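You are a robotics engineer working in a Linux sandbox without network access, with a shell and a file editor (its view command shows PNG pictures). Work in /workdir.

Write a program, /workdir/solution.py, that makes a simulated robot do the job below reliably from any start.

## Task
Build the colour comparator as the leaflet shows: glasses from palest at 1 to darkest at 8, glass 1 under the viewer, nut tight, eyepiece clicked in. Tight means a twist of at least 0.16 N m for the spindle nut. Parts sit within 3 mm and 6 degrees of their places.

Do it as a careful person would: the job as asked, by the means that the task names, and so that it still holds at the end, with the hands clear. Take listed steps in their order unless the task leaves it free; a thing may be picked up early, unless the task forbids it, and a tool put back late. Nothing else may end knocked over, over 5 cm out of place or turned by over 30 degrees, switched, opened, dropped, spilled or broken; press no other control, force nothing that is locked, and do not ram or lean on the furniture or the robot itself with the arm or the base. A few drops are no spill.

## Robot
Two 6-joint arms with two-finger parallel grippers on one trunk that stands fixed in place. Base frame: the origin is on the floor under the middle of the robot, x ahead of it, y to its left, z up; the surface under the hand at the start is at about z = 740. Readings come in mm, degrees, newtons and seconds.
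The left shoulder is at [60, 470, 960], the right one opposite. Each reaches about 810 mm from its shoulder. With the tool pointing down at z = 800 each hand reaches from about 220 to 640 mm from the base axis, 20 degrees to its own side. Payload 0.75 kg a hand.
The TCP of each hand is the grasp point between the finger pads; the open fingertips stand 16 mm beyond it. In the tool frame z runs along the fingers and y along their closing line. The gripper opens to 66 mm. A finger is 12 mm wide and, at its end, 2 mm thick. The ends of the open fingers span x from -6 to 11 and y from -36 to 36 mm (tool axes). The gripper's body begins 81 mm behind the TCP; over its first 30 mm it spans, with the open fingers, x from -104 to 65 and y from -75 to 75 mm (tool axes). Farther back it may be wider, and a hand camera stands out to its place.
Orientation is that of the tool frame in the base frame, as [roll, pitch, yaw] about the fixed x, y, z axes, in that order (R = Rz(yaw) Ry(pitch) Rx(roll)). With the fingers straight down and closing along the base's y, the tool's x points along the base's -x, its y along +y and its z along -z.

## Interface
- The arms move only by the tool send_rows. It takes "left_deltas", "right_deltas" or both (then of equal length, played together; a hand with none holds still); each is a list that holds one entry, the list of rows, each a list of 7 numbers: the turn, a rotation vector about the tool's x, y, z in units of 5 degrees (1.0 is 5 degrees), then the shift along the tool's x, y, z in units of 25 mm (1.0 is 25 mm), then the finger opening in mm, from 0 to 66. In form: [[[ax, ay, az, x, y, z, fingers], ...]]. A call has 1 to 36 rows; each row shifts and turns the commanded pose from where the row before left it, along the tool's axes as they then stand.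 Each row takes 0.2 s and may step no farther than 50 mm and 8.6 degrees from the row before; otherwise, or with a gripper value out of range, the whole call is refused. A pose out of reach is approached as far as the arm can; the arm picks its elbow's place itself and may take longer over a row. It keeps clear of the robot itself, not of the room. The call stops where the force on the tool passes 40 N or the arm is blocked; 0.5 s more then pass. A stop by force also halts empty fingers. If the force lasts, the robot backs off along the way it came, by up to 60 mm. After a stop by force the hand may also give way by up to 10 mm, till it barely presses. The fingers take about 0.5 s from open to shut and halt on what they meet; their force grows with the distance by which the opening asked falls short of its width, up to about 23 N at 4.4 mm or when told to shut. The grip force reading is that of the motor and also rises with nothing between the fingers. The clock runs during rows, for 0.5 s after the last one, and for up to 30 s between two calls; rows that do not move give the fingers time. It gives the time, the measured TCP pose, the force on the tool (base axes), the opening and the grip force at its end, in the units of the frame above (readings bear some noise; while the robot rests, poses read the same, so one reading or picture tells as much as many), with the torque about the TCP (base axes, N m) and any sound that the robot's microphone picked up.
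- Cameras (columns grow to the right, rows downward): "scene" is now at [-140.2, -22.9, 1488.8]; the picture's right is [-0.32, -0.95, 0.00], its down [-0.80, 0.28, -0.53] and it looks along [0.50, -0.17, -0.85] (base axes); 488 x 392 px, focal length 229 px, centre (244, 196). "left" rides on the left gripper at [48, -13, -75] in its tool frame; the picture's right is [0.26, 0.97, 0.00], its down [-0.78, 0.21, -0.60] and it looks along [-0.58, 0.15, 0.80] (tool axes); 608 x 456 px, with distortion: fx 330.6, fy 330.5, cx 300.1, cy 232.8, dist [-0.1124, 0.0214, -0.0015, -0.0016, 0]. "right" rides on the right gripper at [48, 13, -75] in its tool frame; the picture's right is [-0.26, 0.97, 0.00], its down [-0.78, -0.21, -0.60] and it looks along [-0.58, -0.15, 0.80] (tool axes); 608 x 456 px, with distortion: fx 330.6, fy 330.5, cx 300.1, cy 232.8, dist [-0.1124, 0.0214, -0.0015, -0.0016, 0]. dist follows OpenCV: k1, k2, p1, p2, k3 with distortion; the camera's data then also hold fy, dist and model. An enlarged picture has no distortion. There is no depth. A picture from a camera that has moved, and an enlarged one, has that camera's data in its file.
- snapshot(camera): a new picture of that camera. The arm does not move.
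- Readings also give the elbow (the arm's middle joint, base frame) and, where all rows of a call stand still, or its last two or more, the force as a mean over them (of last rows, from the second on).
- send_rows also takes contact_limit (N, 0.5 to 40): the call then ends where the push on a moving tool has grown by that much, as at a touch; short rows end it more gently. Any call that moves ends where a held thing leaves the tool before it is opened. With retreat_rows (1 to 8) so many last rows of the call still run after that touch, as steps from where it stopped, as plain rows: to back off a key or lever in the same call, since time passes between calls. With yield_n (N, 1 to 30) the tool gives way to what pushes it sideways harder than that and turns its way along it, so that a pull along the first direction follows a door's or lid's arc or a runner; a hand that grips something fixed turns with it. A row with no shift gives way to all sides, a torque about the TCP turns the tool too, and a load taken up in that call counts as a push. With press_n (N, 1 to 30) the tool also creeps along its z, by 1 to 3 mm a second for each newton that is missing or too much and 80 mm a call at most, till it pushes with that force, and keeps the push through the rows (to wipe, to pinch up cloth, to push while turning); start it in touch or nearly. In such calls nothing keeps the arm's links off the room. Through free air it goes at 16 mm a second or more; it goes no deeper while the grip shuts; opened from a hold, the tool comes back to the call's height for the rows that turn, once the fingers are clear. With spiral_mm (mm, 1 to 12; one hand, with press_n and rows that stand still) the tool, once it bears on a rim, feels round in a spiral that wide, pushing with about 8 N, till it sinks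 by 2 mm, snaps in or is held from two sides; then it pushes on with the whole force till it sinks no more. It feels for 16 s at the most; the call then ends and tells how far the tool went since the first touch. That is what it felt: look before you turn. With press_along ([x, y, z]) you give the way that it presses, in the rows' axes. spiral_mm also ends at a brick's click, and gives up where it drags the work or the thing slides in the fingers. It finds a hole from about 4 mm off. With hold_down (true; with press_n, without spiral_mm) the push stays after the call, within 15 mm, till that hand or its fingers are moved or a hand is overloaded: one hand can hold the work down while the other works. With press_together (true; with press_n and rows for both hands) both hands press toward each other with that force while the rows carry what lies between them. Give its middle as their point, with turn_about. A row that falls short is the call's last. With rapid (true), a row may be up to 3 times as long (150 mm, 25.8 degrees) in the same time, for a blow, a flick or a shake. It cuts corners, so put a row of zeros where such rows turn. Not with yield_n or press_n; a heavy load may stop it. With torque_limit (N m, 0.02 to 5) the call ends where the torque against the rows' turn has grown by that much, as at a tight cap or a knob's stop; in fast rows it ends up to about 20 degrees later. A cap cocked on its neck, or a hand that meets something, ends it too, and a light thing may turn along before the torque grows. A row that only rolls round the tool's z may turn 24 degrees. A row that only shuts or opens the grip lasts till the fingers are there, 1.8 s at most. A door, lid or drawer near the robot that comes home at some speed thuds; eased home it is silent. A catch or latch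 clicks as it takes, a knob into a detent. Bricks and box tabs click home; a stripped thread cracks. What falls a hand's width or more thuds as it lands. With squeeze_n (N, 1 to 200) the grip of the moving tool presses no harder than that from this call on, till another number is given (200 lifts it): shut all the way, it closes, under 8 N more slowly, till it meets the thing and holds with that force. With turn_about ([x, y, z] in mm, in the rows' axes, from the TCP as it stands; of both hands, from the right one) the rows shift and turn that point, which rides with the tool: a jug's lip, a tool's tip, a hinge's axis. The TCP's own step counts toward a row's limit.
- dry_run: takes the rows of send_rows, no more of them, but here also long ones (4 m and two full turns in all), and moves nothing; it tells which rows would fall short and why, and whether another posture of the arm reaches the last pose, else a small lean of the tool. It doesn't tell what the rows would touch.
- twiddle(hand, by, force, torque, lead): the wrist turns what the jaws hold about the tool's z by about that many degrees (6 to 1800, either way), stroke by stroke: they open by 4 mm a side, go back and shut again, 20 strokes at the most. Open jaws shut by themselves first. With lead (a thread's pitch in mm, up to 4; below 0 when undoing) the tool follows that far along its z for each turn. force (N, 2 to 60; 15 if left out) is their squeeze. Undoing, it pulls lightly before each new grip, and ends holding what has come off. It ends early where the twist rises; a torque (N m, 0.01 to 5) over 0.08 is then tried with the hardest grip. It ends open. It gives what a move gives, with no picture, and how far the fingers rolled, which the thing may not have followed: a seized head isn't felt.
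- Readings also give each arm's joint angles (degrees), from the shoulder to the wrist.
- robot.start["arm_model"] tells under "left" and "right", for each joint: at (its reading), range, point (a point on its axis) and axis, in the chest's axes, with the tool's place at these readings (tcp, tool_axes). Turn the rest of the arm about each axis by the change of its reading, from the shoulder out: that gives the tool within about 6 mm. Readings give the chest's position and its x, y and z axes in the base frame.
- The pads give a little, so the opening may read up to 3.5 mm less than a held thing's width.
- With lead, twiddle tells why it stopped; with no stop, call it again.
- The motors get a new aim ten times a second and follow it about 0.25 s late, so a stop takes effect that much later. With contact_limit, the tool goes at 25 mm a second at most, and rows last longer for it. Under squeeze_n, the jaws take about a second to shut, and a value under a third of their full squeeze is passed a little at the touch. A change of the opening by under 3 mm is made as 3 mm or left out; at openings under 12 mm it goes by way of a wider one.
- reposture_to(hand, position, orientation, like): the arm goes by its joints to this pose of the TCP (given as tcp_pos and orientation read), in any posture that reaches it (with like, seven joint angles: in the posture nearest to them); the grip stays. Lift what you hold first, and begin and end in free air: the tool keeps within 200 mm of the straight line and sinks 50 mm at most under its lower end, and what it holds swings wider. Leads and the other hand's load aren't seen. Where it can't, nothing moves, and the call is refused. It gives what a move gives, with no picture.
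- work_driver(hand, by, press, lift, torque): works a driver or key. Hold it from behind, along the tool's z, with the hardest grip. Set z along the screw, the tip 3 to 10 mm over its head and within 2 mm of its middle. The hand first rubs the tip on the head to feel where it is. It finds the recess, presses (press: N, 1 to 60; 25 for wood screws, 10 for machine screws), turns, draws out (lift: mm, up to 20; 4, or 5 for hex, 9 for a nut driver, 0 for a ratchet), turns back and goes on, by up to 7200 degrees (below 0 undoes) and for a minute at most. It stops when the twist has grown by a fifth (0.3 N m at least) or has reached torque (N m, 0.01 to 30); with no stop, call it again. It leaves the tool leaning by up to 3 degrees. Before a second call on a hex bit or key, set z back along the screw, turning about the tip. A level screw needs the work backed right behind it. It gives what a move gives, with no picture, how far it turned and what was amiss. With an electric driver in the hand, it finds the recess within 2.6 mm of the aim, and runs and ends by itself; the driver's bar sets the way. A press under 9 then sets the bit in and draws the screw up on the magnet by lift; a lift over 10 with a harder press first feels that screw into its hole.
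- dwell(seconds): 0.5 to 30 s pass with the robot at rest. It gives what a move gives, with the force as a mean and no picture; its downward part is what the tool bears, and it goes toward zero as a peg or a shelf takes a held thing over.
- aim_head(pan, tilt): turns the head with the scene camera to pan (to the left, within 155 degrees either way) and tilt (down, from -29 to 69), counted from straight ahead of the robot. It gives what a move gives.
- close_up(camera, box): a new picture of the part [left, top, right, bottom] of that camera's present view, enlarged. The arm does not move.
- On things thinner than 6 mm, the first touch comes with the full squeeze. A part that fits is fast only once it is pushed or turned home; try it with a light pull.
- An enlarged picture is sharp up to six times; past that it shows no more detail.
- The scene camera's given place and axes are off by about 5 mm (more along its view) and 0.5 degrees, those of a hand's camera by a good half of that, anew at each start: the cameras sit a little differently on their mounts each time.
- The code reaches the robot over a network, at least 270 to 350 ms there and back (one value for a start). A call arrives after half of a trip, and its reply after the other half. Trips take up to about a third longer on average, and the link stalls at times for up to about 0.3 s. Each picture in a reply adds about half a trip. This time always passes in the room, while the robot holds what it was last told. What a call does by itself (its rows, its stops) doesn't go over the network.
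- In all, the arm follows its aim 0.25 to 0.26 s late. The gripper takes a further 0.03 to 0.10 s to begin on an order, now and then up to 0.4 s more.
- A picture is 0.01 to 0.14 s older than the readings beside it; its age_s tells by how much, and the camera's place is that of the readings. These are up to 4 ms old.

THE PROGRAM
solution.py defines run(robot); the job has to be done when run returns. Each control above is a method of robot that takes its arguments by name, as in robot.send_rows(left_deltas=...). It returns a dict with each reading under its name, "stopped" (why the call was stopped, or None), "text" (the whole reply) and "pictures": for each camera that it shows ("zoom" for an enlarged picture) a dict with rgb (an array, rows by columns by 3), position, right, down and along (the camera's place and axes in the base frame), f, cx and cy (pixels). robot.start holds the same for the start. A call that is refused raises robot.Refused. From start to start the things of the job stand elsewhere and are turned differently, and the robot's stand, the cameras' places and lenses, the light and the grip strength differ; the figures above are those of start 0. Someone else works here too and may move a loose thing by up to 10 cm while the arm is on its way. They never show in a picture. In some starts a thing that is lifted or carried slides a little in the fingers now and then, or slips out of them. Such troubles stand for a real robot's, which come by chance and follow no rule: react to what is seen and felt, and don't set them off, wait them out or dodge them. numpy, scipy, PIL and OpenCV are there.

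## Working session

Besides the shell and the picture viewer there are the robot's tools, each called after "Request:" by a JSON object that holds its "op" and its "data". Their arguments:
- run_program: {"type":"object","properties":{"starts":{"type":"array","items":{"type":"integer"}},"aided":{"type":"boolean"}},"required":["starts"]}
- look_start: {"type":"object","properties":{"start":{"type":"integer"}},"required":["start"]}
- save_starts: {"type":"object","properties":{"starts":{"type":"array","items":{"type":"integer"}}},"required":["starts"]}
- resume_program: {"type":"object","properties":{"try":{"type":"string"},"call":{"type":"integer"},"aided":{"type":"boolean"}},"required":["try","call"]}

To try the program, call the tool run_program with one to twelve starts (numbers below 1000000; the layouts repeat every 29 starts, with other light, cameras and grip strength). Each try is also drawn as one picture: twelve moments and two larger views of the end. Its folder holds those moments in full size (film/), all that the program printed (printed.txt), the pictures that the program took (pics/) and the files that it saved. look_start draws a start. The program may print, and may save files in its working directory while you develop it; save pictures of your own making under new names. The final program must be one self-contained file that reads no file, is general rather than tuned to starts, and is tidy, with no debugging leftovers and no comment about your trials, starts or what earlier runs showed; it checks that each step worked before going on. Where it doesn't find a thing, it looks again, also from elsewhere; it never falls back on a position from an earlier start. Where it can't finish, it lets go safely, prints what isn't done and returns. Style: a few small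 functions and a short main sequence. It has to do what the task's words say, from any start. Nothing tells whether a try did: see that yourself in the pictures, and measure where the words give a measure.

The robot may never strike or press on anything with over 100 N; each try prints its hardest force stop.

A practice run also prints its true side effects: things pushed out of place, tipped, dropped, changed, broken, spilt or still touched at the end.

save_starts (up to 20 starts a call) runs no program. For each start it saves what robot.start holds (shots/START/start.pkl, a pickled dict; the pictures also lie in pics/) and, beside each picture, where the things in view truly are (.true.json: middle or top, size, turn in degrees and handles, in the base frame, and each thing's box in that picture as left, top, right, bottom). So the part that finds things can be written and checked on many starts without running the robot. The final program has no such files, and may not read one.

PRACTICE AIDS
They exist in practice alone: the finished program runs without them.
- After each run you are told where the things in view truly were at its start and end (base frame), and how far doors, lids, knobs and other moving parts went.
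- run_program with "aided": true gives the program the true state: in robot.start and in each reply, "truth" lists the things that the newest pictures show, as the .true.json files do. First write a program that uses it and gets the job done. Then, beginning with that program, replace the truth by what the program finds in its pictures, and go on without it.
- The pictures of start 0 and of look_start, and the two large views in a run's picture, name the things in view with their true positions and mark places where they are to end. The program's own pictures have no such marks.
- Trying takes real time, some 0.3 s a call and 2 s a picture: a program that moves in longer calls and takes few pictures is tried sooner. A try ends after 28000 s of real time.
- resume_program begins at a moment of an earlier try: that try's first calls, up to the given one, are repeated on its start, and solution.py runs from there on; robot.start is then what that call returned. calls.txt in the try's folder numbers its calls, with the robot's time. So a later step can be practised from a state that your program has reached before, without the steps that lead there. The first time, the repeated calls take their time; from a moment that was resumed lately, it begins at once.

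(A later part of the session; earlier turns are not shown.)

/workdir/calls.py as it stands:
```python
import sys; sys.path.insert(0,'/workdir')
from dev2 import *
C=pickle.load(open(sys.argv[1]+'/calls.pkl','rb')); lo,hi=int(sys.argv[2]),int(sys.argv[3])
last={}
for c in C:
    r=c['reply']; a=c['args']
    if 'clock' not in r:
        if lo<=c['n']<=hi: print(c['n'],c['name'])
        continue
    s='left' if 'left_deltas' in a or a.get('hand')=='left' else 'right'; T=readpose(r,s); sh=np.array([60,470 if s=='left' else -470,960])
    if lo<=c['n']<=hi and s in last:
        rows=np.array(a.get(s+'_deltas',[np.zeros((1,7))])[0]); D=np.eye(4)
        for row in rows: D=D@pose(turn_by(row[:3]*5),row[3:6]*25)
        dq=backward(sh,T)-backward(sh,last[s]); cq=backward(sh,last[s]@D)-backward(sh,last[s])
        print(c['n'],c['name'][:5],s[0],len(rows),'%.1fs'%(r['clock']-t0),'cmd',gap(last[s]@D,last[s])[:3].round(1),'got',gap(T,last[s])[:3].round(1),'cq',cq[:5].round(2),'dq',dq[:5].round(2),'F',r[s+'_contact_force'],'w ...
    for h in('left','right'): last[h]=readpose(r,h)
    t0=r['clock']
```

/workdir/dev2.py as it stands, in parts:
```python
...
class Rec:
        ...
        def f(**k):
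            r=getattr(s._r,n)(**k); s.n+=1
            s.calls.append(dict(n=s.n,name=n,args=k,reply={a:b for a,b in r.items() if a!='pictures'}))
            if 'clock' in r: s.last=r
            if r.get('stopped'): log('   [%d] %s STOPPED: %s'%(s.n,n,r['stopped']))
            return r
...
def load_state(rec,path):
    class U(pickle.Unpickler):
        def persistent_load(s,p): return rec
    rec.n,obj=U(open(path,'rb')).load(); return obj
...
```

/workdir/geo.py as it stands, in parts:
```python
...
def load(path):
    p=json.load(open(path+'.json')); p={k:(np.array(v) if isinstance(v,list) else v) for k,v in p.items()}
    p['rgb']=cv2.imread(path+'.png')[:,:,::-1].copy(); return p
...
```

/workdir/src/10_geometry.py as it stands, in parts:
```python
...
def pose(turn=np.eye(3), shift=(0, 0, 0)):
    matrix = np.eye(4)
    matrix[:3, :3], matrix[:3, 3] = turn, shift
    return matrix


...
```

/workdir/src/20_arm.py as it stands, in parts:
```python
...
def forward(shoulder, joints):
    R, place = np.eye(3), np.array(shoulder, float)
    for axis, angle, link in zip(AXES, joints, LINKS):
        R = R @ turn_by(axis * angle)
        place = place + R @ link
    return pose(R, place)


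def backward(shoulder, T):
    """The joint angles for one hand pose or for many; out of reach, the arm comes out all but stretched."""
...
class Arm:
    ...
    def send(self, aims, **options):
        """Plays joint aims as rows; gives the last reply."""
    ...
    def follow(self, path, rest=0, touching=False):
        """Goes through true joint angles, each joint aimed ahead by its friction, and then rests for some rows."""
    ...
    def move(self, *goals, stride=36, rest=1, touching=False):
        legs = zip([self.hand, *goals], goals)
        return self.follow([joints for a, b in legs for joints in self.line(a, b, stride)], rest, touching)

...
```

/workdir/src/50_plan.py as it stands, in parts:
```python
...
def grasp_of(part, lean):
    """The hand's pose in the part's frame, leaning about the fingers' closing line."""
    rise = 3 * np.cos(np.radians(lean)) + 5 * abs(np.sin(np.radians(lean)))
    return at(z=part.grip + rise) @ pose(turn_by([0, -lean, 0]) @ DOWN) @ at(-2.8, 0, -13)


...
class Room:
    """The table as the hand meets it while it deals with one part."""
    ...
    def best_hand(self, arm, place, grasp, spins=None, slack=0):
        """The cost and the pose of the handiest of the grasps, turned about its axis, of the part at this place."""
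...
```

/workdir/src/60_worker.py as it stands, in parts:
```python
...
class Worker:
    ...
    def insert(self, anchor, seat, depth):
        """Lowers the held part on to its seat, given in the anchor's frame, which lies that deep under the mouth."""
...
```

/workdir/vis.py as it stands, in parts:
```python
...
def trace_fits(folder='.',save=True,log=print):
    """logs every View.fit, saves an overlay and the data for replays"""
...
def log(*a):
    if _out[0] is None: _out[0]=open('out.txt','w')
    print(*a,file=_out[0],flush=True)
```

```bash
cd /workdir && cat runs/022_start0/out.txt | cut -c1-150
```

```text
  route filter right 0 cost 0.0 + 0.0 None
  fit001 filter   share 0.94 n 111 inn [ 2.1 -0.5 -0.8  0.4  0.3 -0.1] sd [4.9 5.5 2.9 0.9 0.9 3.1] 0.1s
     lower 24.700000000000003 [-0.24 -0.7  -0.68  0.08 -0.12  0.1 ] [-5.8 -1.4  3.4]
     lower 14.700000000000003 [ 0.41 -0.61  0.76  0.14 -0.2   0.14] [-2.9 -1.3  3. ]
     lower 8 [-0.62 -0.48 -1.33  0.13  0.1  -0.2 ] [-6.7 -2.   4. ]
     lower 3 [ 0.05  0.19 -0.59  0.24 -0.08 -0.28] [-7.6 -2.1  3. ]
     lower 0.3 [-0.17  0.29  0.3   0.32 -0.01  0.12] [-8.6 -2.1  4.8]
  width 28.8 err [ 0.24  0.12  0.42  0.27 -0.13  0.33]
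  fit002 filter   share 0.93 n 91 inn [ 0.9 -1.  -0.2  0.2  0.1  0. ] sd [0.8 1.  1.  1.3 1.  1.5] 0.1s
  hold [-1.35  0.21  0.65  0.19  0.09  0.33]
  put cost 2.0437945750462205e-05 [ 38.  45.  72.   0.  63. -67.]
  fit003 filter   share 0.93 n 91 inn [ 0.  -0.   0.  -0.1 -0.1 -0. ] sd [0.5 1.2 1.  1.5 0.7 1.5] 0.1s
  fit004 base     share 0.88 n 192 inn [ 3.  -1.7  2.1  0.   0.3  0.9] sd [3.8 4.  1.6 0.5 0.5 3.1] 0.2s
     lower 12 [-1.82 -1.13 -1.17 -0.23  0.32 -0.08] [-11.7  -7.6   2.4]
     lower 8 [ 1.2   1.19  1.09  0.27 -0.28  0.44] [-4.3 -2.5  3.3]
     lower 5 [ 1.19  0.02  0.75  0.03 -0.35 -0.44] [0.7 0.3 3.6]
     lower 2.5 [-0.03  0.27  0.9   0.06 -0.02 -0.03] [-1.8 -1.4  3.3]
     lower 0.5 [-0.23 -0.14  0.1  -0.08  0.16  0.08] [-3.9 -2.2  3.1]
     lower -2 [0.14 0.29 1.11 0.04 0.09 0.1 ] [-2.   0.   5.1]
     lower 2 [0.04 0.28 0.91 0.04 0.09 0.1 ] [-2.5 -1.9  6.8]
     lower 0 [ 0.03  0.39  2.71  0.05  0.08 -0.1 ] [-1.7 -1.6 10.5]
     lower -1.5 [-0.36 -0.19  0.65 -0.25  0.13  0.02] [-10.   -7.1   9.2]
   truth filter [475.0, -152.0, 776.0] yaw 15.0 tilt 0 [770.0, 783.0]
   truth filter [475.0, -152.0, 776.0] yaw 15.0 tilt 0 [770.0, 783.0]
   truth wheel [576.0, 189.0, 750.0] yaw -11.0 tilt 0 [740.0, 759.0]
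  fit005 filter   share 0.95 n 86 inn [ 1.   0.1 -0.6 -0.8 -0.1  0. ] sd [1.5 1.5 1.5 2.  2.  3. ] 0.1s
  seen 0.9534883720930233 [ 0.97  0.1  -0.63 -0.82 -0.1   0.  ]
CHECKPOINT filter call 64
  route wheel left -48 cost 2.0 + 2.6 None
  fit006 wheel    share 0.95 n 355 inn [-3.2  2.9 -2.2  0.1 -0.  -0.4] sd [4.6 5.1 1.8 0.5 0.5 3. ] 0.1s
     lower 29.0 [ 0.87 -0.32  0.91  0.04  0.89  0.83] [ 8.6 -7.4 -5.5]
     lower 19.0 [-0.06  0.33  0.5   0.23  0.97  0.61] [-1.8  0.6  4.5]
     lower 8 [-1.47  1.6  -2.33  0.59  1.35  0.47] [-8.8  7.7  6. ]
     lower 3 [ 2.07 -2.63  3.1  -0.36 -0.05 -0.22] [-0.4  0.1  3.8]
     lower 0.3 [ 0.13 -0.79 -0.33 -0.32  0.51  0.36] [-1.3  1.4  3.8]
  width 23.2 err [-0.56 -0.29 -0.44 -0.23  0.66  0.3 ]
  fit007 wheel    share 0.88 n 363 inn [ 0.1  0.   0.1  0.1 -0.4 -0.1] sd [1.1 0.6 1.1 1.2 1.5 1.1] 0.5s
  hold [ 1.21 -0.    0.26 -0.29  1.11  0.21]
  put cost 2.558959424448282 [ -49.   60.   52.  -40.   30. -126.]
  fit008 wheel    share 0.90 n 364 inn [-0.  -0.  -0.1 -0.  -0.   0. ] sd [0.5 1.1 1.1 1.5 1.2 1.1] 0.5s
  fit009 base     share 1.00 n 97 inn [-1.3  0.7  1.8 -0.2 -0.5 -0.9] sd [4.5 3.9 2.2 0.5 0.6 3. ] 0.3s
     lower 12 [-0.35  0.41 -2.91  0.29 -0.29  0.53] [ 15.5 -16.1  -4. ]
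     lower 8 [-0.9  -0.01 -1.5   0.21 -0.11  0.59] [-13.4  13.4   2.9]
     lower 5 [ 0.36 -1.33  2.46 -0.07 -0.47 -0.02] [-16.3  14.    2.6]
     lower 2.5 [ 0.34 -1.22  3.55 -0.11 -0.07  0.13] [-2.7  2.3  2.6]
     lower 0.5 [-0.15  0.24 -0.2   0.52 -0.04  0.06] [-1.7  2.4  2.4]
     lower -2 [-0.35  1.22 -4.48  1.04  0.3  -0.08] [-15.8  15.4   2.5]
     lower 2 [ 0.38  0.7  -1.98 -0.23  0.12  0.08] [-7.8 10.1  5.4]
     lower -1.5 [ 0.35  0.58  1.32 -0.31  0.03 -0.06] [-9.8 12.6  7.7]
   truth wheel [475.0, -111.0, 795.0] yaw -106.0 tilt 0 [785.0, 805.0]
   truth wheel [475.0, -111.0, 795.0] yaw -106.0 tilt 0 [785.0, 804.0]
  fit010 wheel    share 0.92 n 318 inn [-0.   0.3 -0.2 -0.1 -0.1 -0.1] sd [1.5 1.5 1.5 2.  2.  3. ] 0.5s
  seen 0.9245283018867925 [-0.01  0.3  -0.18 -0.15 -0.1  -0.09]
CHECKPOINT wheel call 94
  route white right 24 cost 1.3 + 0.5 None
  fit011 white    share 0.87 n 104 inn [-0.3  0.6  2.4 -0.   0.2 -0. ] sd [4.7 4.5 2.2 1.2 1.2 3.2] 0.0s
     lower 24.700000000000003 [-1.51 -1.25 -1.31 -0.42  0.31  0.11] [ -7.5 -12.    3.8]
     lower 14.700000000000003 [ 0.25  1.66  2.58  0.35 -0.17  0.  ] [-3.6 -4.3  3.2]
     lower 8 [-0.42 -0.74 -3.29 -0.54  0.1  -0.01] [ -9.2 -12.6   3.9]
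     lower 3 [-0.21 -0.03  0.72 -0.18  0.09 -0.2 ] [ -8.7 -12.4   4.6]
     lower 0.3 [ 1.14  2.05  3.19  0.32 -0.57  0.23] [1.4 3.2 4.6]
  width 18.6 err [ 1.54  1.68  3.13  0.17 -0.8   0.42]
  fit012 white    share 0.87 n 87 inn [-0.7 -0.6  0.9 -0.2  0.1 -0.2] sd [0.7 1.1 1.  1.4 1.  1.4] 0.0s
  hold [ 3.91  0.44  0.68 -0.38  0.78  0.8 ]
  put cost 0.5462795369643787 [ 31.  35.  90.  30.  45. -79.]
  fit013 white    share 0.92 n 88 inn [-0.  -0.3  0.1 -0.1 -0.1  0.1] sd [0.5 1.2 1.  1.5 0.8 1.4] 0.1s
  fit014 wheel    share 0.92 n 354 inn [ 0.9 -2.2 -2.3 -0.1  0.5  0.7] sd [3.8 3.6 2.3 0.5 0.6 3. ] 0.2s
     lower 12 [ 0.65 -0.36 -0.34 -0.28 -0.63 -0.27] [2.3 0.4 4. ]
     lower 8 [ 0.02 -0.48  0.07 -0.44 -0.34 -0.33] [-4.7 -2.6  3.2]
     lower 5 [-0.23  0.23  0.31 -0.43 -0.34 -0.41] [-3.7 -2.8  4.3]
     lower 2.5 [-0.17  0.73  0.21 -0.42 -0.25 -0.36] [-3.  -1.6  4.5]
     lower 0.5 [ 0.22  0.67  0.08 -0.57 -0.58 -0.01] [-2.8 -1.9  3.9]
     lower -2 [ 0.6   0.49  1.22 -0.58 -0.76  0.02] [-1.5 -1.3  6.3]
     lower 2 [ 0.35 -0.23  1.98 -0.84 -0.46 -0.06] [ 0.9 -1.4  6.5]
     lower 0 [ 0.69 -0.4  -0.67 -0.91 -0.37 -0.4 ] [-2.6 -3.3  7.1]
     lower -1.5 [ 0.89 -0.57  0.77 -0.43 -0.12 -0.07] [-7.7 -4.7  6.9]
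   truth white [466.0, -150.0, 795.0] yaw -75.0 tilt 0 [788.0, 802.0]
   truth wheel [475.0, -111.0, 795.0] yaw -107.0 tilt 0 [785.0, 804.0]
   truth white [463.0, -150.0, 796.0] yaw -79.0 tilt 0 [789.0, 803.0]
  fit015 white    share 0.91 n 70 inn [-1.4  0.1  0.1 -0.1  0.1 -0. ] sd [1.5 1.5 1.5 2.  2.  3. ] 0.1s
  seen 0.9142857142857143 [-1.4   0.1   0.14 -0.07  0.06 -0.  ]
CHECKPOINT white call 124
  route cream right -36 cost 2.4 + 1.1 None
  fit016 cream    share 0.00 n 92 inn [ 0.  0.  0. -0.  0.  0.] sd [4.5 4.4 3.2 1.2 1.2 3.2] 0.0s
TROUBLE the cream is not where it was
  route cream right -36 cost 2.0 + 1.1 None
  fit017 cream    share 0.91 n 92 inn [-1.7  2.6  4.7  0.3 -0.2  0.1] sd [4.5 4.5 3.2 1.2 1.2 3.2] 0.0s
     lower 24.700000000000003 [ 0.05 -2.74 -2.08 -0.75  0.63 -0.18] [ -6.3 -16.    3.9]
     lower 14.700000000000003 [-0.03  2.19  1.12  0.01  0.54  0.19] [ -6.2 -16.8   4.9]
     lower 8 [-1.33  1.32  1.32  0.28  0.55  0.29] [1.8 3.6 4.3]
     lower 3 [-0.13  0.24 -0.64  0.05  0.11  0.41] [ -4.5 -11.4   3.7]
     lower 0.3 [ 0.08 -0.81 -0.72 -0.12  0.21 -0.13] [ -3.6 -11.8   4.3]
  width 18.4 err [-0.03 -0.92 -0.72 -0.12  0.21 -0.03]
  fit018 cream    share 0.95 n 65 inn [-0.7 -1.4  0.9  0.1 -0.3  0.2] sd [0.8 0.9 1.1 1.3 1.2 1.3] 0.0s
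  hold [ 0.41  0.42 -1.79 -0.11  0.53 -0.3 ]
  put cost 1.1031265220938895 [28. 43. 80. 40. 64. 68.]
  fit019 cream    share 0.98 n 66 inn [-0.1 -0.2  0.1 -0.4  0.  -0.2] sd [0.7 1.  1.1 1.4 1.1 1.3] 0.1s
  fit020 wheel    share 0.92 n 307 inn [-2.1 -1.1 -1.7  0.4  0.3 -1.5] sd [3.6 3.5 2.1 0.6 0.6 3. ] 0.2s
     lower 12 [ 0.71 -1.14 -1.24 -0.78 -0.6  -0.28] [2.2 0.  3.2]
     lower 8 [-0.75 -0.39 -0.6  -0.53 -0.15 -0.42] [-11.1  -5.5   3. ]
     lower 5 [ 0.4   0.75  1.8  -0.07 -0.78  0.1 ] [-3.6 -3.9  3.7]
     lower 2.5 [ 1.59  0.25  0.48 -0.36 -0.83 -0.22] [-0.8 -1.9  3.3]
     lower 0.5 [-1.12  0.05 -1.76 -0.42 -0.16  0.08] [-7.7 -3.4  2.6]
     lower -2 [-0.81  0.16  0.26 -0.55 -0.07 -0.2 ] [-3.7 -2.9  2.5]
     lower 2 [ 0.44 -0.22  1.08 -0.74 -0.4  -0.18] [-1.8 -1.2  3.1]
     lower 0 [-0.03 -0.25  0.57 -0.46 -0.58  0.41] [-4.8 -3.   4. ]
     lower -1.5 [-0.11  0.66  1.45 -0.32 -0.38 -0.07] [-4.2 -3.5  5.8]
   truth cream [437.0, -128.0, 796.0] yaw -148.0 tilt 0 [789.0, 803.0]
   truth wheel [475.0, -110.0, 795.0] yaw -109.0 tilt 0 [785.0, 804.0]
   truth cream [438.0, -128.0, 796.0] yaw -148.0 tilt 0 [789.0, 803.0]
  fit021 cream    share 0.90 n 70 inn [ 0.3  2.1 -0.3 -0.2 -0.4 -0. ] sd [1.5 1.5 1.5 2.  2.  3. ] 0.1s
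  seen 0.9 [ 0.34  2.05 -0.33 -0.23 -0.41 -0.  ]
CHECKPOINT cream call 162
  route yellow left -36 cost 1.1 + 1.7 None
  fit022 yellow   share 0.97 n 78 inn [-2.7  2.1 -0.7  0.   0.3  0. ] sd [4.4 4.5 2.1 1.2 1.2 3.2] 0.0s
     lower 24.700000000000003 [ 0.1   0.64  2.07  0.6  -0.15  0.2 ] [ 1.  -1.6  4.2]
     lower 14.700000000000003 [-0.67  0.41  0.08  0.39 -0.11  0.14] [0.4 1.7 4.5]
     lower 8 [-1.26  0.2  -0.38  0.3   0.17 -0.12] [-5.2  5.7  5.6]
     lower 3 [ 0.52 -1.03  0.99 -0.12 -0.1  -0.57] [-1.4  0.8  6.2]
     lower 0.3 [ 0.44 -0.25 -0.23 -0.06 -0.46 -0.02] [-2.2  0.7  4.3]
  width 18.6 err [ 0.24  0.04 -1.13  0.04 -0.38 -0.06]
  fit023 yellow   share 0.97 n 67 inn [-0.   0.3 -0.4  0.3  0.2 -0.2] sd [0.5 1.2 1.1 1.5 1.  1.3] 0.0s
  hold [ 0.58 -0.12 -0.49  0.4   0.16  0.45]
  put cost 1.7221727565076748 [ -52.   56.   55.  -23.   38. -142.]
  fit024 yellow   share 0.99 n 67 inn [-0.   0.1  0.1  0.   0.2  0.1] sd [0.5 1.1 1.1 1.5 1.  1.3] 0.1s
  fit025 wheel    share 0.88 n 277 inn [ 0.1  2.3  1.3 -0.3 -0.5 -2.7] sd [3.7 3.5 2.5 0.6 0.6 3. ] 0.2s
     lower 12 [-0.11  1.   -3.52  0.07  0.17  0.27] [ 15.6 -19.6  -5.6]
     lower 5 [ 0.46 -0.01  3.56 -0.46 -0.19  0.01] [-4.6  4.2  4.2]
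     lower 2.5 [ 1.06 -0.89  2.96 -0.72 -0.42  0.1 ] [-3.3  3.3  3.6]
     lower 0.5 [-0.67 -0.13  0.57 -0.42  0.01 -0.25] [-1.3  1.8  4.4]
     lower -2 [-0.48  1.09 -1.79 -0.08  0.26  0.03] [-10.7  13.1   4.8]
     lower 0 [ 0.91 -0.21 -0.46 -0.15  0.16  0.09] [-7.6  9.4  4.1]
     lower -1.5 [-0.44 -1.14  1.04 -0.29 -0.1  -0.45] [-4.7  5.2  2.4]
   truth yellow [435.0, -98.0, 796.0] yaw -64.0 tilt 0 [789.0, 803.0]
   truth wheel [475.0, -111.0, 795.0] yaw -108.0 tilt 0 [785.0, 804.0]
   truth yellow [435.0, -97.0, 796.0] yaw -64.0 tilt 0 [789.0, 803.0]
  fit026 yellow   share 0.94 n 72 inn [ 0.1 -0.4  0.2  0.4 -0.5  0. ] sd [1.5 1.5 1.5 2.  2.  3. ] 0.1s
  seen 0.9444444444444444 [ 0.06 -0.44  0.25  0.41 -0.47  0.  ]
CHECKPOINT yellow call 189
  route gold left -36 cost 1.2 + 1.8 None
  fit027 gold     share 0.93 n 91 inn [-2.5  2.4 -0.7  0.3 -0.1 -0. ] sd [4.3 4.3 2.2 1.2 1.2 3.2] 0.0s
     lower 24.700000000000003 [ 0.62 -0.78  1.93 -0.23 -0.17 -0.18] [ 1.8 -2.5  4.5]
     lower 14.700000000000003 [ 0.33 -0.08 -1.15  0.16  0.31  0.35] [-10.7  13.3   5.3]
     lower 8 [-0.06 -0.24  1.63  0.1   0.2   0.07] [0.1 0.  4.5]
     lower 3 [-1.43  0.71 -2.47  0.38  0.46  0.07] [-9.   8.2  5.9]
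  width 18.6 err [-1.24  0.51  0.13  0.29  0.44  0.11]
  fit028 gold     share 0.97 n 63 inn [-0.   0.   0.1  0.3 -0.4 -0.2] sd [1.2 0.5 1.1 1.  1.5 1.3] 0.0s
  hold [ 1.06  0.01  0.74 -0.29  0.82  0.15]
  put cost 1.5531669429436579 [ -48.   54.   58.  -27.   39. -133.]
  fit029 gold     share 0.97 n 63 inn [ 0.  -0.  -0.  -0.1 -0.1 -0.1] sd [0.5 1.2 1.1 1.5 1.  1.3] 0.1s
  fit030 wheel    share 0.85 n 301 inn [ 0.3 -0.5  0.6 -0.1 -0.   0.7] sd [3.4 3.3 1.6 0.6 0.6 3. ] 0.2s
     lower 12 [ 1.12  0.06  1.86 -0.26  0.22  0.13] [ 2.8 -2.8  3.2]
     lower 8 [ 1.03  0.41 -0.51 -0.49 -0.14 -0.  ] [ 3.2 -1.   4.4]
     lower 5 [-0.83 -1.14  0.95 -0.98  0.08 -0.58] [-2.1  2.1  3.3]
     lower 2.5 [-0.56  1.02 -1.38 -0.31  0.26 -0.06] [-4.4  6.6  4. ]
     lower -2 [-1.06  0.71 -1.49 -0.38  0.51 -0.26] [-10.5  11.6   4.2]
     lower 0 [ 0.7   0.1   0.68 -0.55 -0.05  0.07] [-8.3  9.4  3.4]
     lower -1.5 [ 1.3   0.06  0.26 -0.77 -0.   -0.21] [-7.   8.2  5.2]
   truth gold [458.0, -73.0, 795.0] yaw -93.0 tilt 1 [788.0, 803.0]
   truth wheel [475.0, -111.0, 795.0] yaw -110.0 tilt 0 [785.0, 804.0]
   truth gold [458.0, -72.0, 796.0] yaw -94.0 tilt 0 [789.0, 803.0]
  fit031 gold     share 1.00 n 70 inn [ 1.4  0.3  0.1  0.8 -0.3  0. ] sd [1.5 1.5 1.5 2.  2.  3. ] 0.1s
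  seen 1.0 [ 1.36  0.29  0.08  0.75 -0.31  0.01]
CHECKPOINT gold call 216
  route orange left -36 cost 1.1 + 1.8 None
  fit032 orange   share 0.95 n 76 inn [-2.4  2.  -0.7  0.6 -0.3  0. ] sd [4.6 5.3 2.7 1.2 1.2 3.2] 0.0s
     lower 24.700000000000003 [ 3.48 -3.3  35.76 -1.2  -0.96 -0.05] [ 0.7 -1.   5.3]
     lower 14.700000000000003 [ 3.59 -3.11 45.56 -1.19 -0.96 -0.15] [1.1 0.  5.5]
     lower 8 [ 3.49 -3.   52.05 -1.12 -0.92 -0.09] [0.4 0.3 5.1]
     lower 3 [ 3.39 -2.91 56.95 -1.12 -0.92 -0.09] [ 0.8 -1.2  5.7]
     lower 0.3 [ 3.29 -2.82 59.55 -1.12 -0.91 -0.19] [-0.7 -0.1  3.6]
  width 0.0 err [ 2.49 -2.66 59.52 -1.07 -0.65 -0.07]
```

```bash
cd /workdir && tail -12 runs/022_start0/calls.txt | cut -c1-250; python calls.py runs/022_start0 64 125 | cut -c1-200
```

```text
216 400.9 s close_up
217 409.4 s send_rows
218 413.8 s send_rows
219 415.2 s send_rows
220 415.6 s close_up
221 416.8 s send_rows
222 417.8 s send_rows
223 418.8 s send_rows
224 419.8 s send_rows
225 420.9 s send_rows
226 422.1 s send_rows
227 423.7 s send_rows
64 close_up
65 send_ r 3 2.3s cmd [ 0.7  1.  66.6] got [ 1.8  1.2 66.7] cq [-0.02 -4.36 -5.25 -0.01  9.67] dq [-0.04 -4.23 -5.52 -0.09  9.69] F [1.3, -0.3, -7.0] w 35.6  
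66 send_ r 24 5.6s cmd [-149.3 -313.3  114. ] got [-148.8 -313.6  118.9] cq [-36.71 -54.62  54.6   -1.34   0.15] dq [-38.11 -55.36  54.38   0.49   0.23] F [11.4, 0.7, 1.2] w 35.6  
67 send_ l 27 6.3s cmd [ 229.2 -278.7 -220.4] got [ 228.6 -273.3 -220. ] cq [-43.6   64.43 -36.33  66.7  -32.04] dq [-43.38  64.08 -35.42  67.57 -31.79] F [-9.4, 9.1, 5.5] w 35.0  
68 close_up
69 send_ l 2 1.8s cmd [-1.6 -4.4 14.6] got [-2.3 -3.  -1.3] cq [-0.31 -2.05  0.78 -0.72 -0.21] dq [-0.24  0.03 -0.15 -1.01 -0.15] F [8.6, -7.4, -5.5] w 35.0  
70 send_ l 2 1.2s cmd [ -4.    4.8 -29.1] got [ -1.    0.8 -10.4] cq [ 0.1   3.3  -0.3   1.13 -0.58] dq [-0.01  1.15  0.12  1.13 -0.56] F [-1.8, 0.6, 4.5] w 35.0  
71 send_ l 1 1.0s cmd [ -0.2  -0.1 -11.5] got [ -1.5   1.4 -13.8] cq [ 0.    1.39  0.01  1.71 -0.85] dq [ 0.01  1.6  -0.13  0.94 -0.48] F [-8.8, 7.7, 6.0] w 35.0  
72 send_ l 1 1.1s cmd [ 1.4 -1.5 -2.7] got [ 3.6 -4.   0.4] cq [ 0.    0.44  0.    1.35 -0.65] dq [-0.05  0.29 -0.07  2.3  -0.98] F [-0.4, 0.1, 3.8] w 35.0  
73 send_ l 1 1.2s cmd [-2.7  3.5 -5.9] got [-2.   1.8 -6.1] cq [ 0.    0.56  0.   -0.59  0.6 ] dq [ 0.02  0.6  -0.09 -0.52  0.14] F [-1.3, 1.4, 3.8] w 35.0  
74 send_ l 1 1.2s cmd [0. 0. 0.] got [-0.7  0.5 -0.4] cq [0. 0. 0. 0. 0.] dq [ 0.01 -0.07  0.18 -0.07 -0.04] F [-0.9, 0.9, 4.3] w 23.2  
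75 send_ l 4 1.6s cmd [ 2.8 -2.9 43.2] got [-1.7  1.4 18. ] cq [ 0.01 -5.43  1.3  -2.45  0.9 ] dq [-0.04 -2.51  0.66 -2.63  1.25] F [10.4, -8.8, -8.3] w 23.2  
76 close_up
77 send_ l 5 2.9s cmd [  2.7  -2.9 126.4] got [ -0.4  -2.3 122.2] cq [  0.06 -13.75  -1.78 -11.68   7.45] dq [ -0.09 -13.75  -1.05 -11.6    7.32] F [0.3, -0.1, -8.0] w 23.2  
78 send_ l 36 8.0s cmd [ -49.2 -164.3  -16.6] got [ -46.4 -162.4   10. ] cq [ -3.77   9.28 -21.28 -48.7   -2.46] dq [ -3.56   6.7  -21.15 -48.34  -1.85] F [-12.2, 13.0, -1.3] w 23.2  
79 send_ l 29 6.6s cmd [ -34.5 -121.9    2.2] got [ -32.9 -122.9    3. ] cq [ -2.82   9.56 -10.11 -36.38 -11.68] dq [ -2.84   9.96 -11.07 -35.74 -11.34] F [-12.0, 14.7, 0.5] w 23.2  
80 send_ l 3 1.5s cmd [ -0.9   1.1 -39.6] got [  0.9  -1.2 -33.9] cq [ 0.    2.55  2.68 -3.72 -4.07] dq [-0.02  2.62  1.69 -3.46 -3.83] F [2.4, -2.3, 3.6] w 23.2  
81 close_up
82 close_up
83 send_ l 2 3.0s cmd [ 1.8 -0.1 21.5] got [ -1.6   2.  -10.7] cq [ 0.03 -2.48  1.75 -1.19 -1.62] dq [-0.06  0.06  2.04 -1.57 -1.94] F [15.5, -16.1, -4.0] w 23.2  
84 send_ l 2 1.2s cmd [ -1.9   2.2 -28. ] got [-0.5 -0.4 -2.6] cq [ 0.    2.54 -0.3  -0.29 -0.28] dq [-0.04  0.24  0.06 -0.37 -0.22] F [-13.4, 13.4, 2.9] w 23.2  
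85 send_ l 1 1.1s cmd [ 1.9 -0.   0.4] got [ 1.3 -1.3  1. ] cq [ 0.35  0.4  -0.66 -1.23  0.56] dq [ 0.13  0.38 -0.76 -0.6   0.33] F [-16.3, 14.0, 2.6] w 23.2  
86 send_ l 1 1.0s cmd [-1.9  1.8 -7.4] got [ 0.   0.1 -1.4] cq [-0.09  0.33  0.3   0.81  0.17] dq [ 0.05  0.18 -0.12 -0.2   0.13] F [-2.7, 2.3, 2.6] w 23.2  
87 send_ l 1 1.0s cmd [-0.4  1.2 -5.6] got [-0.5  1.4 -5.8] cq [-0.    0.41 -0.    0.46  0.1 ] dq [-0.02  0.32  0.2   0.45 -0.06] F [-1.7, 2.4, 2.4] w 23.2  
88 send_ l 1 1.1s cmd [ 0.7 -0.7 -1.7] got [-0.2  0.9 -6.8] cq [-0.    0.25 -0.   -0.54 -0.49] dq [ 0.06  0.68 -0.3   0.14  0.28] F [-15.8, 15.4, 2.5] w 23.2  
89 send_ l 7 2.3s cmd [  1.2   1.1 -33.9] got [  1.4   0.3 -30.2] cq [ 0.13  3.02  1.18 -5.36 -3.8 ] dq [ 0.12  2.77  1.05 -5.28 -3.62] F [0.7, -0.1, 3.8] w 23.2  
90 send_ l 1 1.2s cmd [-0.1 -2.3 -3.5] got [ 0.3 -0.1 -7.6] cq [-0.09  0.67 -0.3  -1.52 -0.63] dq [ 0.03  0.83 -0.   -1.44 -0.71] F [-7.8, 10.1, 5.4] w 23.2  
91 send_ l 1 1.0s cmd [-0.3 -0.6 -1.5] got [ 0.  -0.1 -0.2] cq [-0.    0.22  0.   -0.89 -0.2 ] dq [ 0.02  0.04  0.02 -0.3  -0.04] F [-9.8, 12.6, 7.7] w 23.2  
92 send_ l 1 1.2s cmd [0. 0. 0.] got [ 1.2 -2.1  2.4] cq [0. 0. 0. 0. 0.] dq [-0.03  0.05 -0.11 -1.31 -0.62] F [-4.2, 3.2, 4.5] w 30.1  
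93 send_ l 5 1.8s cmd [ 3.2 -5.1 68.7] got [ 0.2 -1.4 34. ] cq [ 0.01 -6.11  0.04  2.84  2.09] dq [-0.   -3.32  0.08  2.98  2.03] F [8.5, -8.7, -6.6] w 30.1  
94 close_up
95 send_ l 2 2.4s cmd [-0.8 -0.5 24.4] got [ 0.3  0.2 27.1] cq [-0.04 -2.11 -0.76  3.13  2.35] dq [-0.05 -2.65  0.    2.87  1.45] F [10.4, -11.2, -6.4] w 30.1  
96 send_ l 20 4.8s cmd [-146.7  562.9  126.6] got [-145.9  562.5  127.1] cq [ 47.66 -69.29  64.58  39.06  45.23] dq [ 49.45 -69.2   64.46  36.42  45.28] F [2.1, -0.1, -5.4] w 30.1  
97 send_ r 20 4.9s cmd [  97.4  543.3 -177.1] got [ 103.1  538.1 -176.7] cq [ 56.84  74.21 -74.99   3.17 -22.17] dq [ 56.38  74.13 -75.04   2.33 -21.74] F [-13.3, -19.0, 0.7] w 30.6  
98 send_ r 3 1.5s cmd [ -6.9   2.7 -35.8] got [ -6.1   5.  -33.9] cq [ 0.5   1.9   3.37  1.03 -5.58] dq [ 0.58  2.26  2.34  0.89 -5.17] F [3.4, 2.8, 3.4] w 30.6  
99 close_up
100 send_ r 1 1.7s cmd [ 1.1 -0.2 -4.8] got [-1.3 -0.8 -6.1] cq [-0.16  0.38  0.26  0.39 -0.85] dq [ 0.    0.37  0.4   0.25 -0.46] F [-7.5, -12.0, 3.8] w 30.6  
101 send_ r 1 1.0s cmd [ 3.   1.8 -7. ] got [ 2.   2.8 -6.2] cq [-0.    0.93 -0.3  -0.36 -1.46] dq [ 0.02  0.85 -0.24  0.06 -1.53] F [-3.6, -4.3, 3.2] w 30.6  
102 send_ r 1 1.0s cmd [-0.3 -1.7 -9.3] got [ -0.7  -2.4 -12.6] cq [ 0.    0.84  0.01 -0.25 -0.36] dq [ 0.01  1.28 -0.32 -0.34 -0.07] F [-9.2, -12.6, 3.9] w 30.6  
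103 send_ r 1 1.1s cmd [-0.   1.1 -1.6] got [ 0.3  0.7 -1. ] cq [ 0.    0.21  0.    0.29 -0.48] dq [-0.01  0.05  0.18  0.18 -0.55] F [-8.7, -12.4, 4.6] w 30.6  
104 send_ r 1 1.0s cmd [ 0.8 -0.4 -3.5] got [ 1.5  2.  -0.3] cq [-0.    0.34  0.01 -0.27 -0.41] dq [ 0.03  0.16 -0.06 -0.05 -0.86] F [1.4, 3.2, 4.6] w 30.6  
105 send_ r 1 1.3s cmd [0. 0. 0.] got [ 0.4 -0.4 -0.4] cq [0. 0. 0. 0. 0.] dq [ 0.01  0.02  0.03 -0.24 -0.04] F [-3.2, -3.8, 5.3] w 18.6  
106 send_ r 4 1.6s cmd [ 4.1  5.6 54.6] got [-0.3 -1.9 17.9] cq [ 0.02 -4.85 -0.4  -0.39  2.74] dq [-0.08 -1.77 -0.15 -0.23  2.51] F [-0.2, 1.4, -6.3] w 18.6  
107 close_up
108 send_ r 4 2.2s cmd [-0.3  0.5 92.7] got [-1.2 -0.2 94.4] cq [-0.08 -5.7  -6.73 -0.45 12.34] dq [-0.09 -6.47 -5.5  -0.27 11.68] F [0.0, -0.7, -7.1] w 18.6  
109 send_ r 11 3.0s cmd [  41.4 -227.2   -2.6] got [  40.1 -223.3    3.8] cq [-24.97 -25.16  47.7   21.99  -9.  ] dq [-24.94 -25.8   47.95  23.55  -9.09] F [12.1, 6.9, -2.8] w 18.6  
110 send_ r 5 1.8s cmd [  0.9  -3.4 -54.9] got [  5.9  -2.1 -33. ] cq [-0.09  5.67  1.33  1.16 -4.78] dq [-0.41  3.54  0.79  1.34 -3.83] F [1.5, 1.6, 4.3] w 18.6  
111 close_up
112 close_up
113 send_ r 1 2.2s cmd [ -1.1  -0.9 -14.7] got [  0.1  -1.8 -15.1] cq [ 0.12  1.36  0.61  0.21 -1.5 ] dq [ 0.02  1.4   0.59  0.07 -1.66] F [2.3, 0.4, 4.0] w 18.6  
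114 send_ r 1 1.0s cmd [ 1.   1.3 -2.1] got [-0.6 -0.1 -3.6] cq [-0.    0.45 -0.3   0.35 -0.12] dq [ 0.03  0.41  0.    0.03 -0.1 ] F [-4.7, -2.6, 3.2] w 18.6  
115 send_ r 1 1.1s cmd [ 0.   0.5 -3.1] got [-0.2  0.7 -2.8] cq [-0.    0.39  0.    0.33 -0.28] dq [ 0.1   0.3   0.08  0.16 -0.41] F [-3.7, -2.8, 4.3] w 18.6  
116 send_ r 1 1.0s cmd [ 0.2 -0.3 -2.9] got [ 0.1  0.5 -2.6] cq [-0.    0.32  0.   -0.01 -0.26] dq [ 0.02  0.37 -0.1   0.17 -0.14] F [-3.0, -1.6, 4.5] w 18.6  
117 send_ r 1 1.0s cmd [ 0.2 -1.3 -2.5] got [ 0.4 -0.1 -2.2] cq [-0.    0.22  0.   -0.49 -0.14] dq [ 0.05  0.22  0.04 -0.12 -0.37] F [-2.8, -1.9, 3.9] w 18.6  
118 send_ r 1 1.0s cmd [-0.3 -0.7 -2.6] got [ 0.4 -0.2 -1.4] cq [ 0.    0.27  0.   -0.17 -0.07] dq [-0.    0.12  0.09  0.03 -0.32] F [-1.5, -1.3, 6.3] w 18.6  
119 send_ r 1 1.0s cmd [-0.6 -0.5 -3. ] got [-0.3 -0.7 -1. ] cq [ 0.    0.33  0.   -0.04 -0.02] dq [-0.02  0.15 -0.15 -0.29  0.29] F [0.9, -1.4, 6.5] w 18.6  
120 send_ r 1 1.2s cmd [-0.4  0.8 -3.7] got [ 0.4 -0.2 -4.7] cq [ 0.    0.49  0.    0.54 -0.25] dq [-0.    0.52  0.06  0.16 -0.55] F [-2.6, -3.3, 7.1] w 18.6  
121 send_ r 1 1.0s cmd [-1.5  0.3 -0.8] got [ 0.3 -0.1  0.1] cq [-0.    0.12  0.    0.28  0.32] dq [-0.27  0.14 -0.09  0.82  0.32] F [-7.7, -4.7, 6.9] w 18.6  
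122 send_ r 1 1.5s cmd [0. 0. 0.] got [-1.5 -0.2 -3.5] cq [0. 0. 0. 0. 0.] dq [ 0.09  0.32  0.11 -0.08 -0.08] F [-2.9, -3.0, 3.6] w 26.0  
123 send_ r 5 1.9s cmd [ 2.7  2.1 51. ] got [-2.9  0.3 27.9] cq [ 0.11 -5.34 -1.33 -2.41  4.17] dq [ 0.2  -2.85 -1.16 -2.27  4.22] F [2.5, 1.0, -8.1] w 25.5  
124 close_up
125 send_ r 2 1.9s cmd [ 0.5  0.8 29.1] got [ 0.  -0.1 29.3] cq [ 0.03 -2.54 -1.74 -1.5   3.77] dq [ 0.1  -2.73 -1.57 -1.97  3.72] F [0.9, -0.3, -7.3] w 30.6  
```

View /workdir/runs/022_start0/film.png

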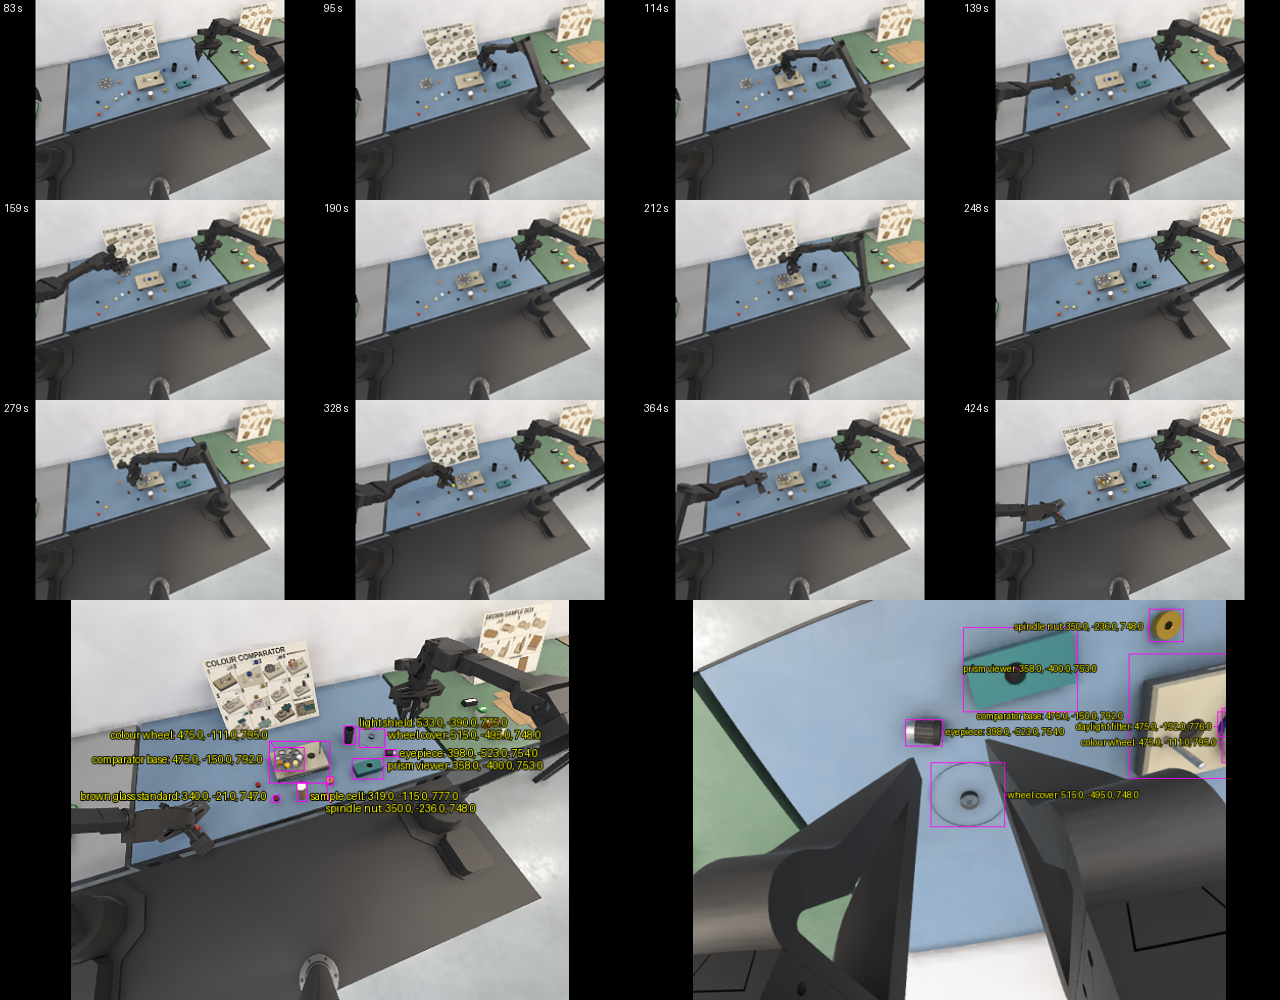

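```bash
cd /workdir && cat > tmp/a.py <<'EOF'
from dev2 import *
class R: start=None; Refused=None
r=Rec(R); W=load_state(r,'runs/022_start0/state_gold.pkl'); w=W['left']; parts=w.parts; p=parts['orange']
room=Room(parts,p); c,h=room.best_hand(w.arm,p.pose,grasp_of(p,-36))
for z in (60,33,0): print(backward(w.arm.shoulder,at(z=z)@h), backward(w.arm.shoulder,at(z=z)@h)-w.arm.offsets)
print(h, w.arm.offsets)
s=pickle.load(open('shots/0/start.pkl','rb')); print(s['arm_model']['left']['range'])
EOF
python - < tmp/a.py
cat >> dev2.py <<'EOF'
def dev(f):
    def run(robot):
        rec=Rec(robot); trace_fits(log=log)
        try: f(rec)
        except BaseException:
            import traceback; log(traceback.format_exc()); print('EXCEPTION',traceback.format_exc()[-300:])
        pickle.dump(rec.calls,open('calls.pkl','wb'))
    return run
EOF
cp solution.py tmp/sol_mount.py
cat > solution.py <<'EOF'
import sys; sys.path.insert(0,'/workdir')
from dev2 import *
@dev
def run(robot):
    arms={s:Arm(robot,s) for s in('left','right')}
    for s in arms:
        a=arms[s]; a.move(pose(DOWN,[330,a.shoulder[1],1000]))
    data=[]
    for s,q in (('right',[38,45,72,0,63,-67]),('left',[-49,60,52,-40,30,-126]),('right',[10,20,105,0,55,0])):
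        a=arms[s]; T=forward(a.shoulder,np.array(q,float)); T[2,3]=880
        for step,rows,n in ((0.7,1,24),(2.5,1,20),(2.5,4,20),(6,1,10)):
            a.move(at(z=85)@T); a.move(at(z=65)@T,stride=10); a.follow([a.joints+[0,.3,0,0,-.3,0]])
            base=a.aim-a.joints; T0=a.hand
            for k in range(1,n+1):
                goal=backward(a.shoulder,at(z=-step*k)@T0)+base
                r=a.send(list(np.linspace(a.aim,goal,rows+1)[1:]))
                data.append(dict(s=s,q0=q,step=step,rows=rows,k=k,aim=a.aim,q=a.joints,F=a.force,M=r[s+'_moment'],err=gap(a.hand,at(z=-step*k)@T0),ja=r[s+'_joint angles']))
        a.move(at(z=100)@T); a.move(pose(DOWN,[330,a.shoulder[1],1000]))
    pickle.dump(data,open('data.pkl','wb'))
EOF
```

```text
[-62.34  14.32 133.35  55.11  45.71  48.26] [-61.75  13.96 133.78  52.62  44.35  46.3 ]
[-62.34  19.52 133.53  59.76  42.82  41.77] [-61.75  19.16 133.96  57.27  41.45  39.8 ]
[-62.34  26.19 133.02  65.99  40.    33.47] [-61.75  25.83 133.44  63.5   38.63  31.51]
[[  0.73   0.42   0.53 302.02]
 [  0.34  -0.91   0.25 260.81]
 [  0.59   0.    -0.81 760.74]
 [  0.     0.     0.     1.  ]] [-0.58  0.36 -0.42  2.48  1.36  1.96]
[[-175.0, 175.0], [-104.0, 70.0], [0.0, 0.0], [2.0, 178.0], [-175.0, 175.0], [-105.0, 126.0], [-175.0, 175.0]]
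```

Request:
{"op": "run_program", "data": {"starts": [0,3]}}

```text
start 0: the program ran to its end; ended at 347 s after 266 calls; force stops 0; side effects: none; picture: runs/023_start0/film.png
truly, at the start (base frame, mm): comparator base middle [475.0, -150.0, 792.0], turned -91.0 degrees; daylight filter middle [561.0, -309.0, 746.0], turned -147.0 degrees; colour wheel middle [576.0, 189.0, 750.0], turned -11.0 degrees; white glass standard middle [420.0, 84.0, 747.0], turned -101.0 degrees; cream glass standard middle [395.0, 131.0, 747.0], turned 144.0 degrees; yellow glass standard middle [347.0, 207.0, 747.0], turned 98.0 degrees; gold glass standard middle [548.0, 89.0, 747.0], turned -7.0 degrees; orange glass standard middle [311.0, 265.0, 747.0], turned -155.0 degrees; red glass standard middle [423.0, 31.0, 747.0], turned 32.0 degrees; brown glass standard middle [340.0, -21.0, 747.0], turned -164.0 degrees; black glass standard middle [413.0, 264.0, 747.0], turned -106.0 degrees; wheel cover middle [515.0, -495.0, 748.0], turned 86.0 degrees; sample cell middle [319.0, -115.0, 777.0], turned 134.0 degrees; light shield middle [533.0, -390.0, 775.0], turned 163.0 degrees; prism viewer middle [358.0, -400.0, 753.0], turned 91.0 degrees; spindle nut middle [350.0, -236.0, 748.0], turned -151.0 degrees
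truly, at the end (base frame, mm): comparator base middle [475.0, -150.0, 792.0], turned -91.0 degrees; daylight filter middle [561.0, -309.0, 746.0], turned -147.0 degrees; colour wheel middle [576.0, 189.0, 750.0], turned -11.0 degrees; white glass standard middle [420.0, 84.0, 747.0], turned -101.0 degrees; cream glass standard middle [395.0, 131.0, 747.0], turned 144.0 degrees; yellow glass standard middle [347.0, 207.0, 747.0], turned 98.0 degrees; gold glass standard middle [548.0, 89.0, 747.0], turned -7.0 degrees; orange glass standard middle [311.0, 265.0, 747.0], turned -155.0 degrees; red glass standard middle [423.0, 31.0, 747.0], turned 32.0 degrees; brown glass standard middle [340.0, -21.0, 747.0], turned -164.0 degrees; black glass standard middle [413.0, 264.0, 747.0], turned -106.0 degrees; wheel cover middle [515.0, -495.0, 748.0], turned 86.0 degrees; sample cell middle [319.0, -115.0, 777.0], turned 134.0 degrees; light shield middle [533.0, -390.0, 775.0], turned 163.0 degrees; prism viewer middle [358.0, -400.0, 753.0], turned 91.0 degrees; spindle nut middle [350.0, -236.0, 748.0], turned -151.0 degrees

start 3: the program ran to its end; ended at 366 s after 266 calls; force stops 0; side effects: none; picture: runs/023_start3/film.png
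truly, at the start (base frame, mm): comparator base middle [508.0, -32.0, 792.0], turned -106.0 degrees; daylight filter middle [366.0, 119.0, 746.0], turned -74.0 degrees; colour wheel middle [526.0, 234.0, 750.0], turned 94.0 degrees; white glass standard middle [407.0, 186.0, 747.0], turned -178.0 degrees; cream glass standard middle [567.0, 114.0, 747.0], turned -77.0 degrees; yellow glass standard middle [325.0, 242.0, 747.0], turned 32.0 degrees; gold glass standard middle [256.0, 131.0, 747.0], turned 103.0 degrees; orange glass standard middle [297.0, 198.0, 747.0], turned -49.0 degrees; red glass standard middle [333.0, 315.0, 747.0], turned 22.0 degrees; brown glass standard middle [476.0, 374.0, 747.0], turned -106.0 degrees; black glass standard middle [437.0, 305.0, 747.0], turned -171.0 degrees; wheel cover middle [566.0, -344.0, 748.0], turned -98.0 degrees; sample cell middle [491.0, -211.0, 777.0], turned -140.0 degrees; light shield middle [354.0, -205.0, 775.0], turned -100.0 degrees; prism viewer middle [315.0, -455.0, 753.0], turned -115.0 degrees; spindle nut middle [269.0, -29.0, 748.0], turned -73.0 degrees
truly, at the end (base frame, mm): comparator base middle [508.0, -32.0, 792.0], turned -106.0 degrees; daylight filter middle [366.0, 119.0, 746.0], turned -74.0 degrees; colour wheel middle [526.0, 234.0, 750.0], turned 94.0 degrees; white glass standard middle [407.0, 186.0, 747.0], turned -178.0 degrees; cream glass standard middle [567.0, 114.0, 747.0], turned -77.0 degrees; yellow glass standard middle [325.0, 242.0, 747.0], turned 32.0 degrees; gold glass standard middle [256.0, 131.0, 747.0], turned 103.0 degrees; orange glass standard middle [297.0, 198.0, 747.0], turned -49.0 degrees; red glass standard middle [333.0, 315.0, 747.0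], turned 22.0 degrees; brown glass standard middle [476.0, 374.0, 747.0], turned -106.0 degrees; black glass standard middle [437.0, 305.0, 747.0], turned -171.0 degrees; wheel cover middle [566.0, -344.0, 748.0], turned -98.0 degrees; sample cell middle [491.0, -211.0, 777.0], turned -140.0 degrees; light shield middle [354.0, -205.0, 775.0], turned -100.0 degrees; prism viewer middle [315.0, -455.0, 753.0], turned -115.0 degrees; spindle nut middle [269.0, -29.0, 748.0], turned -73.0 degrees
```

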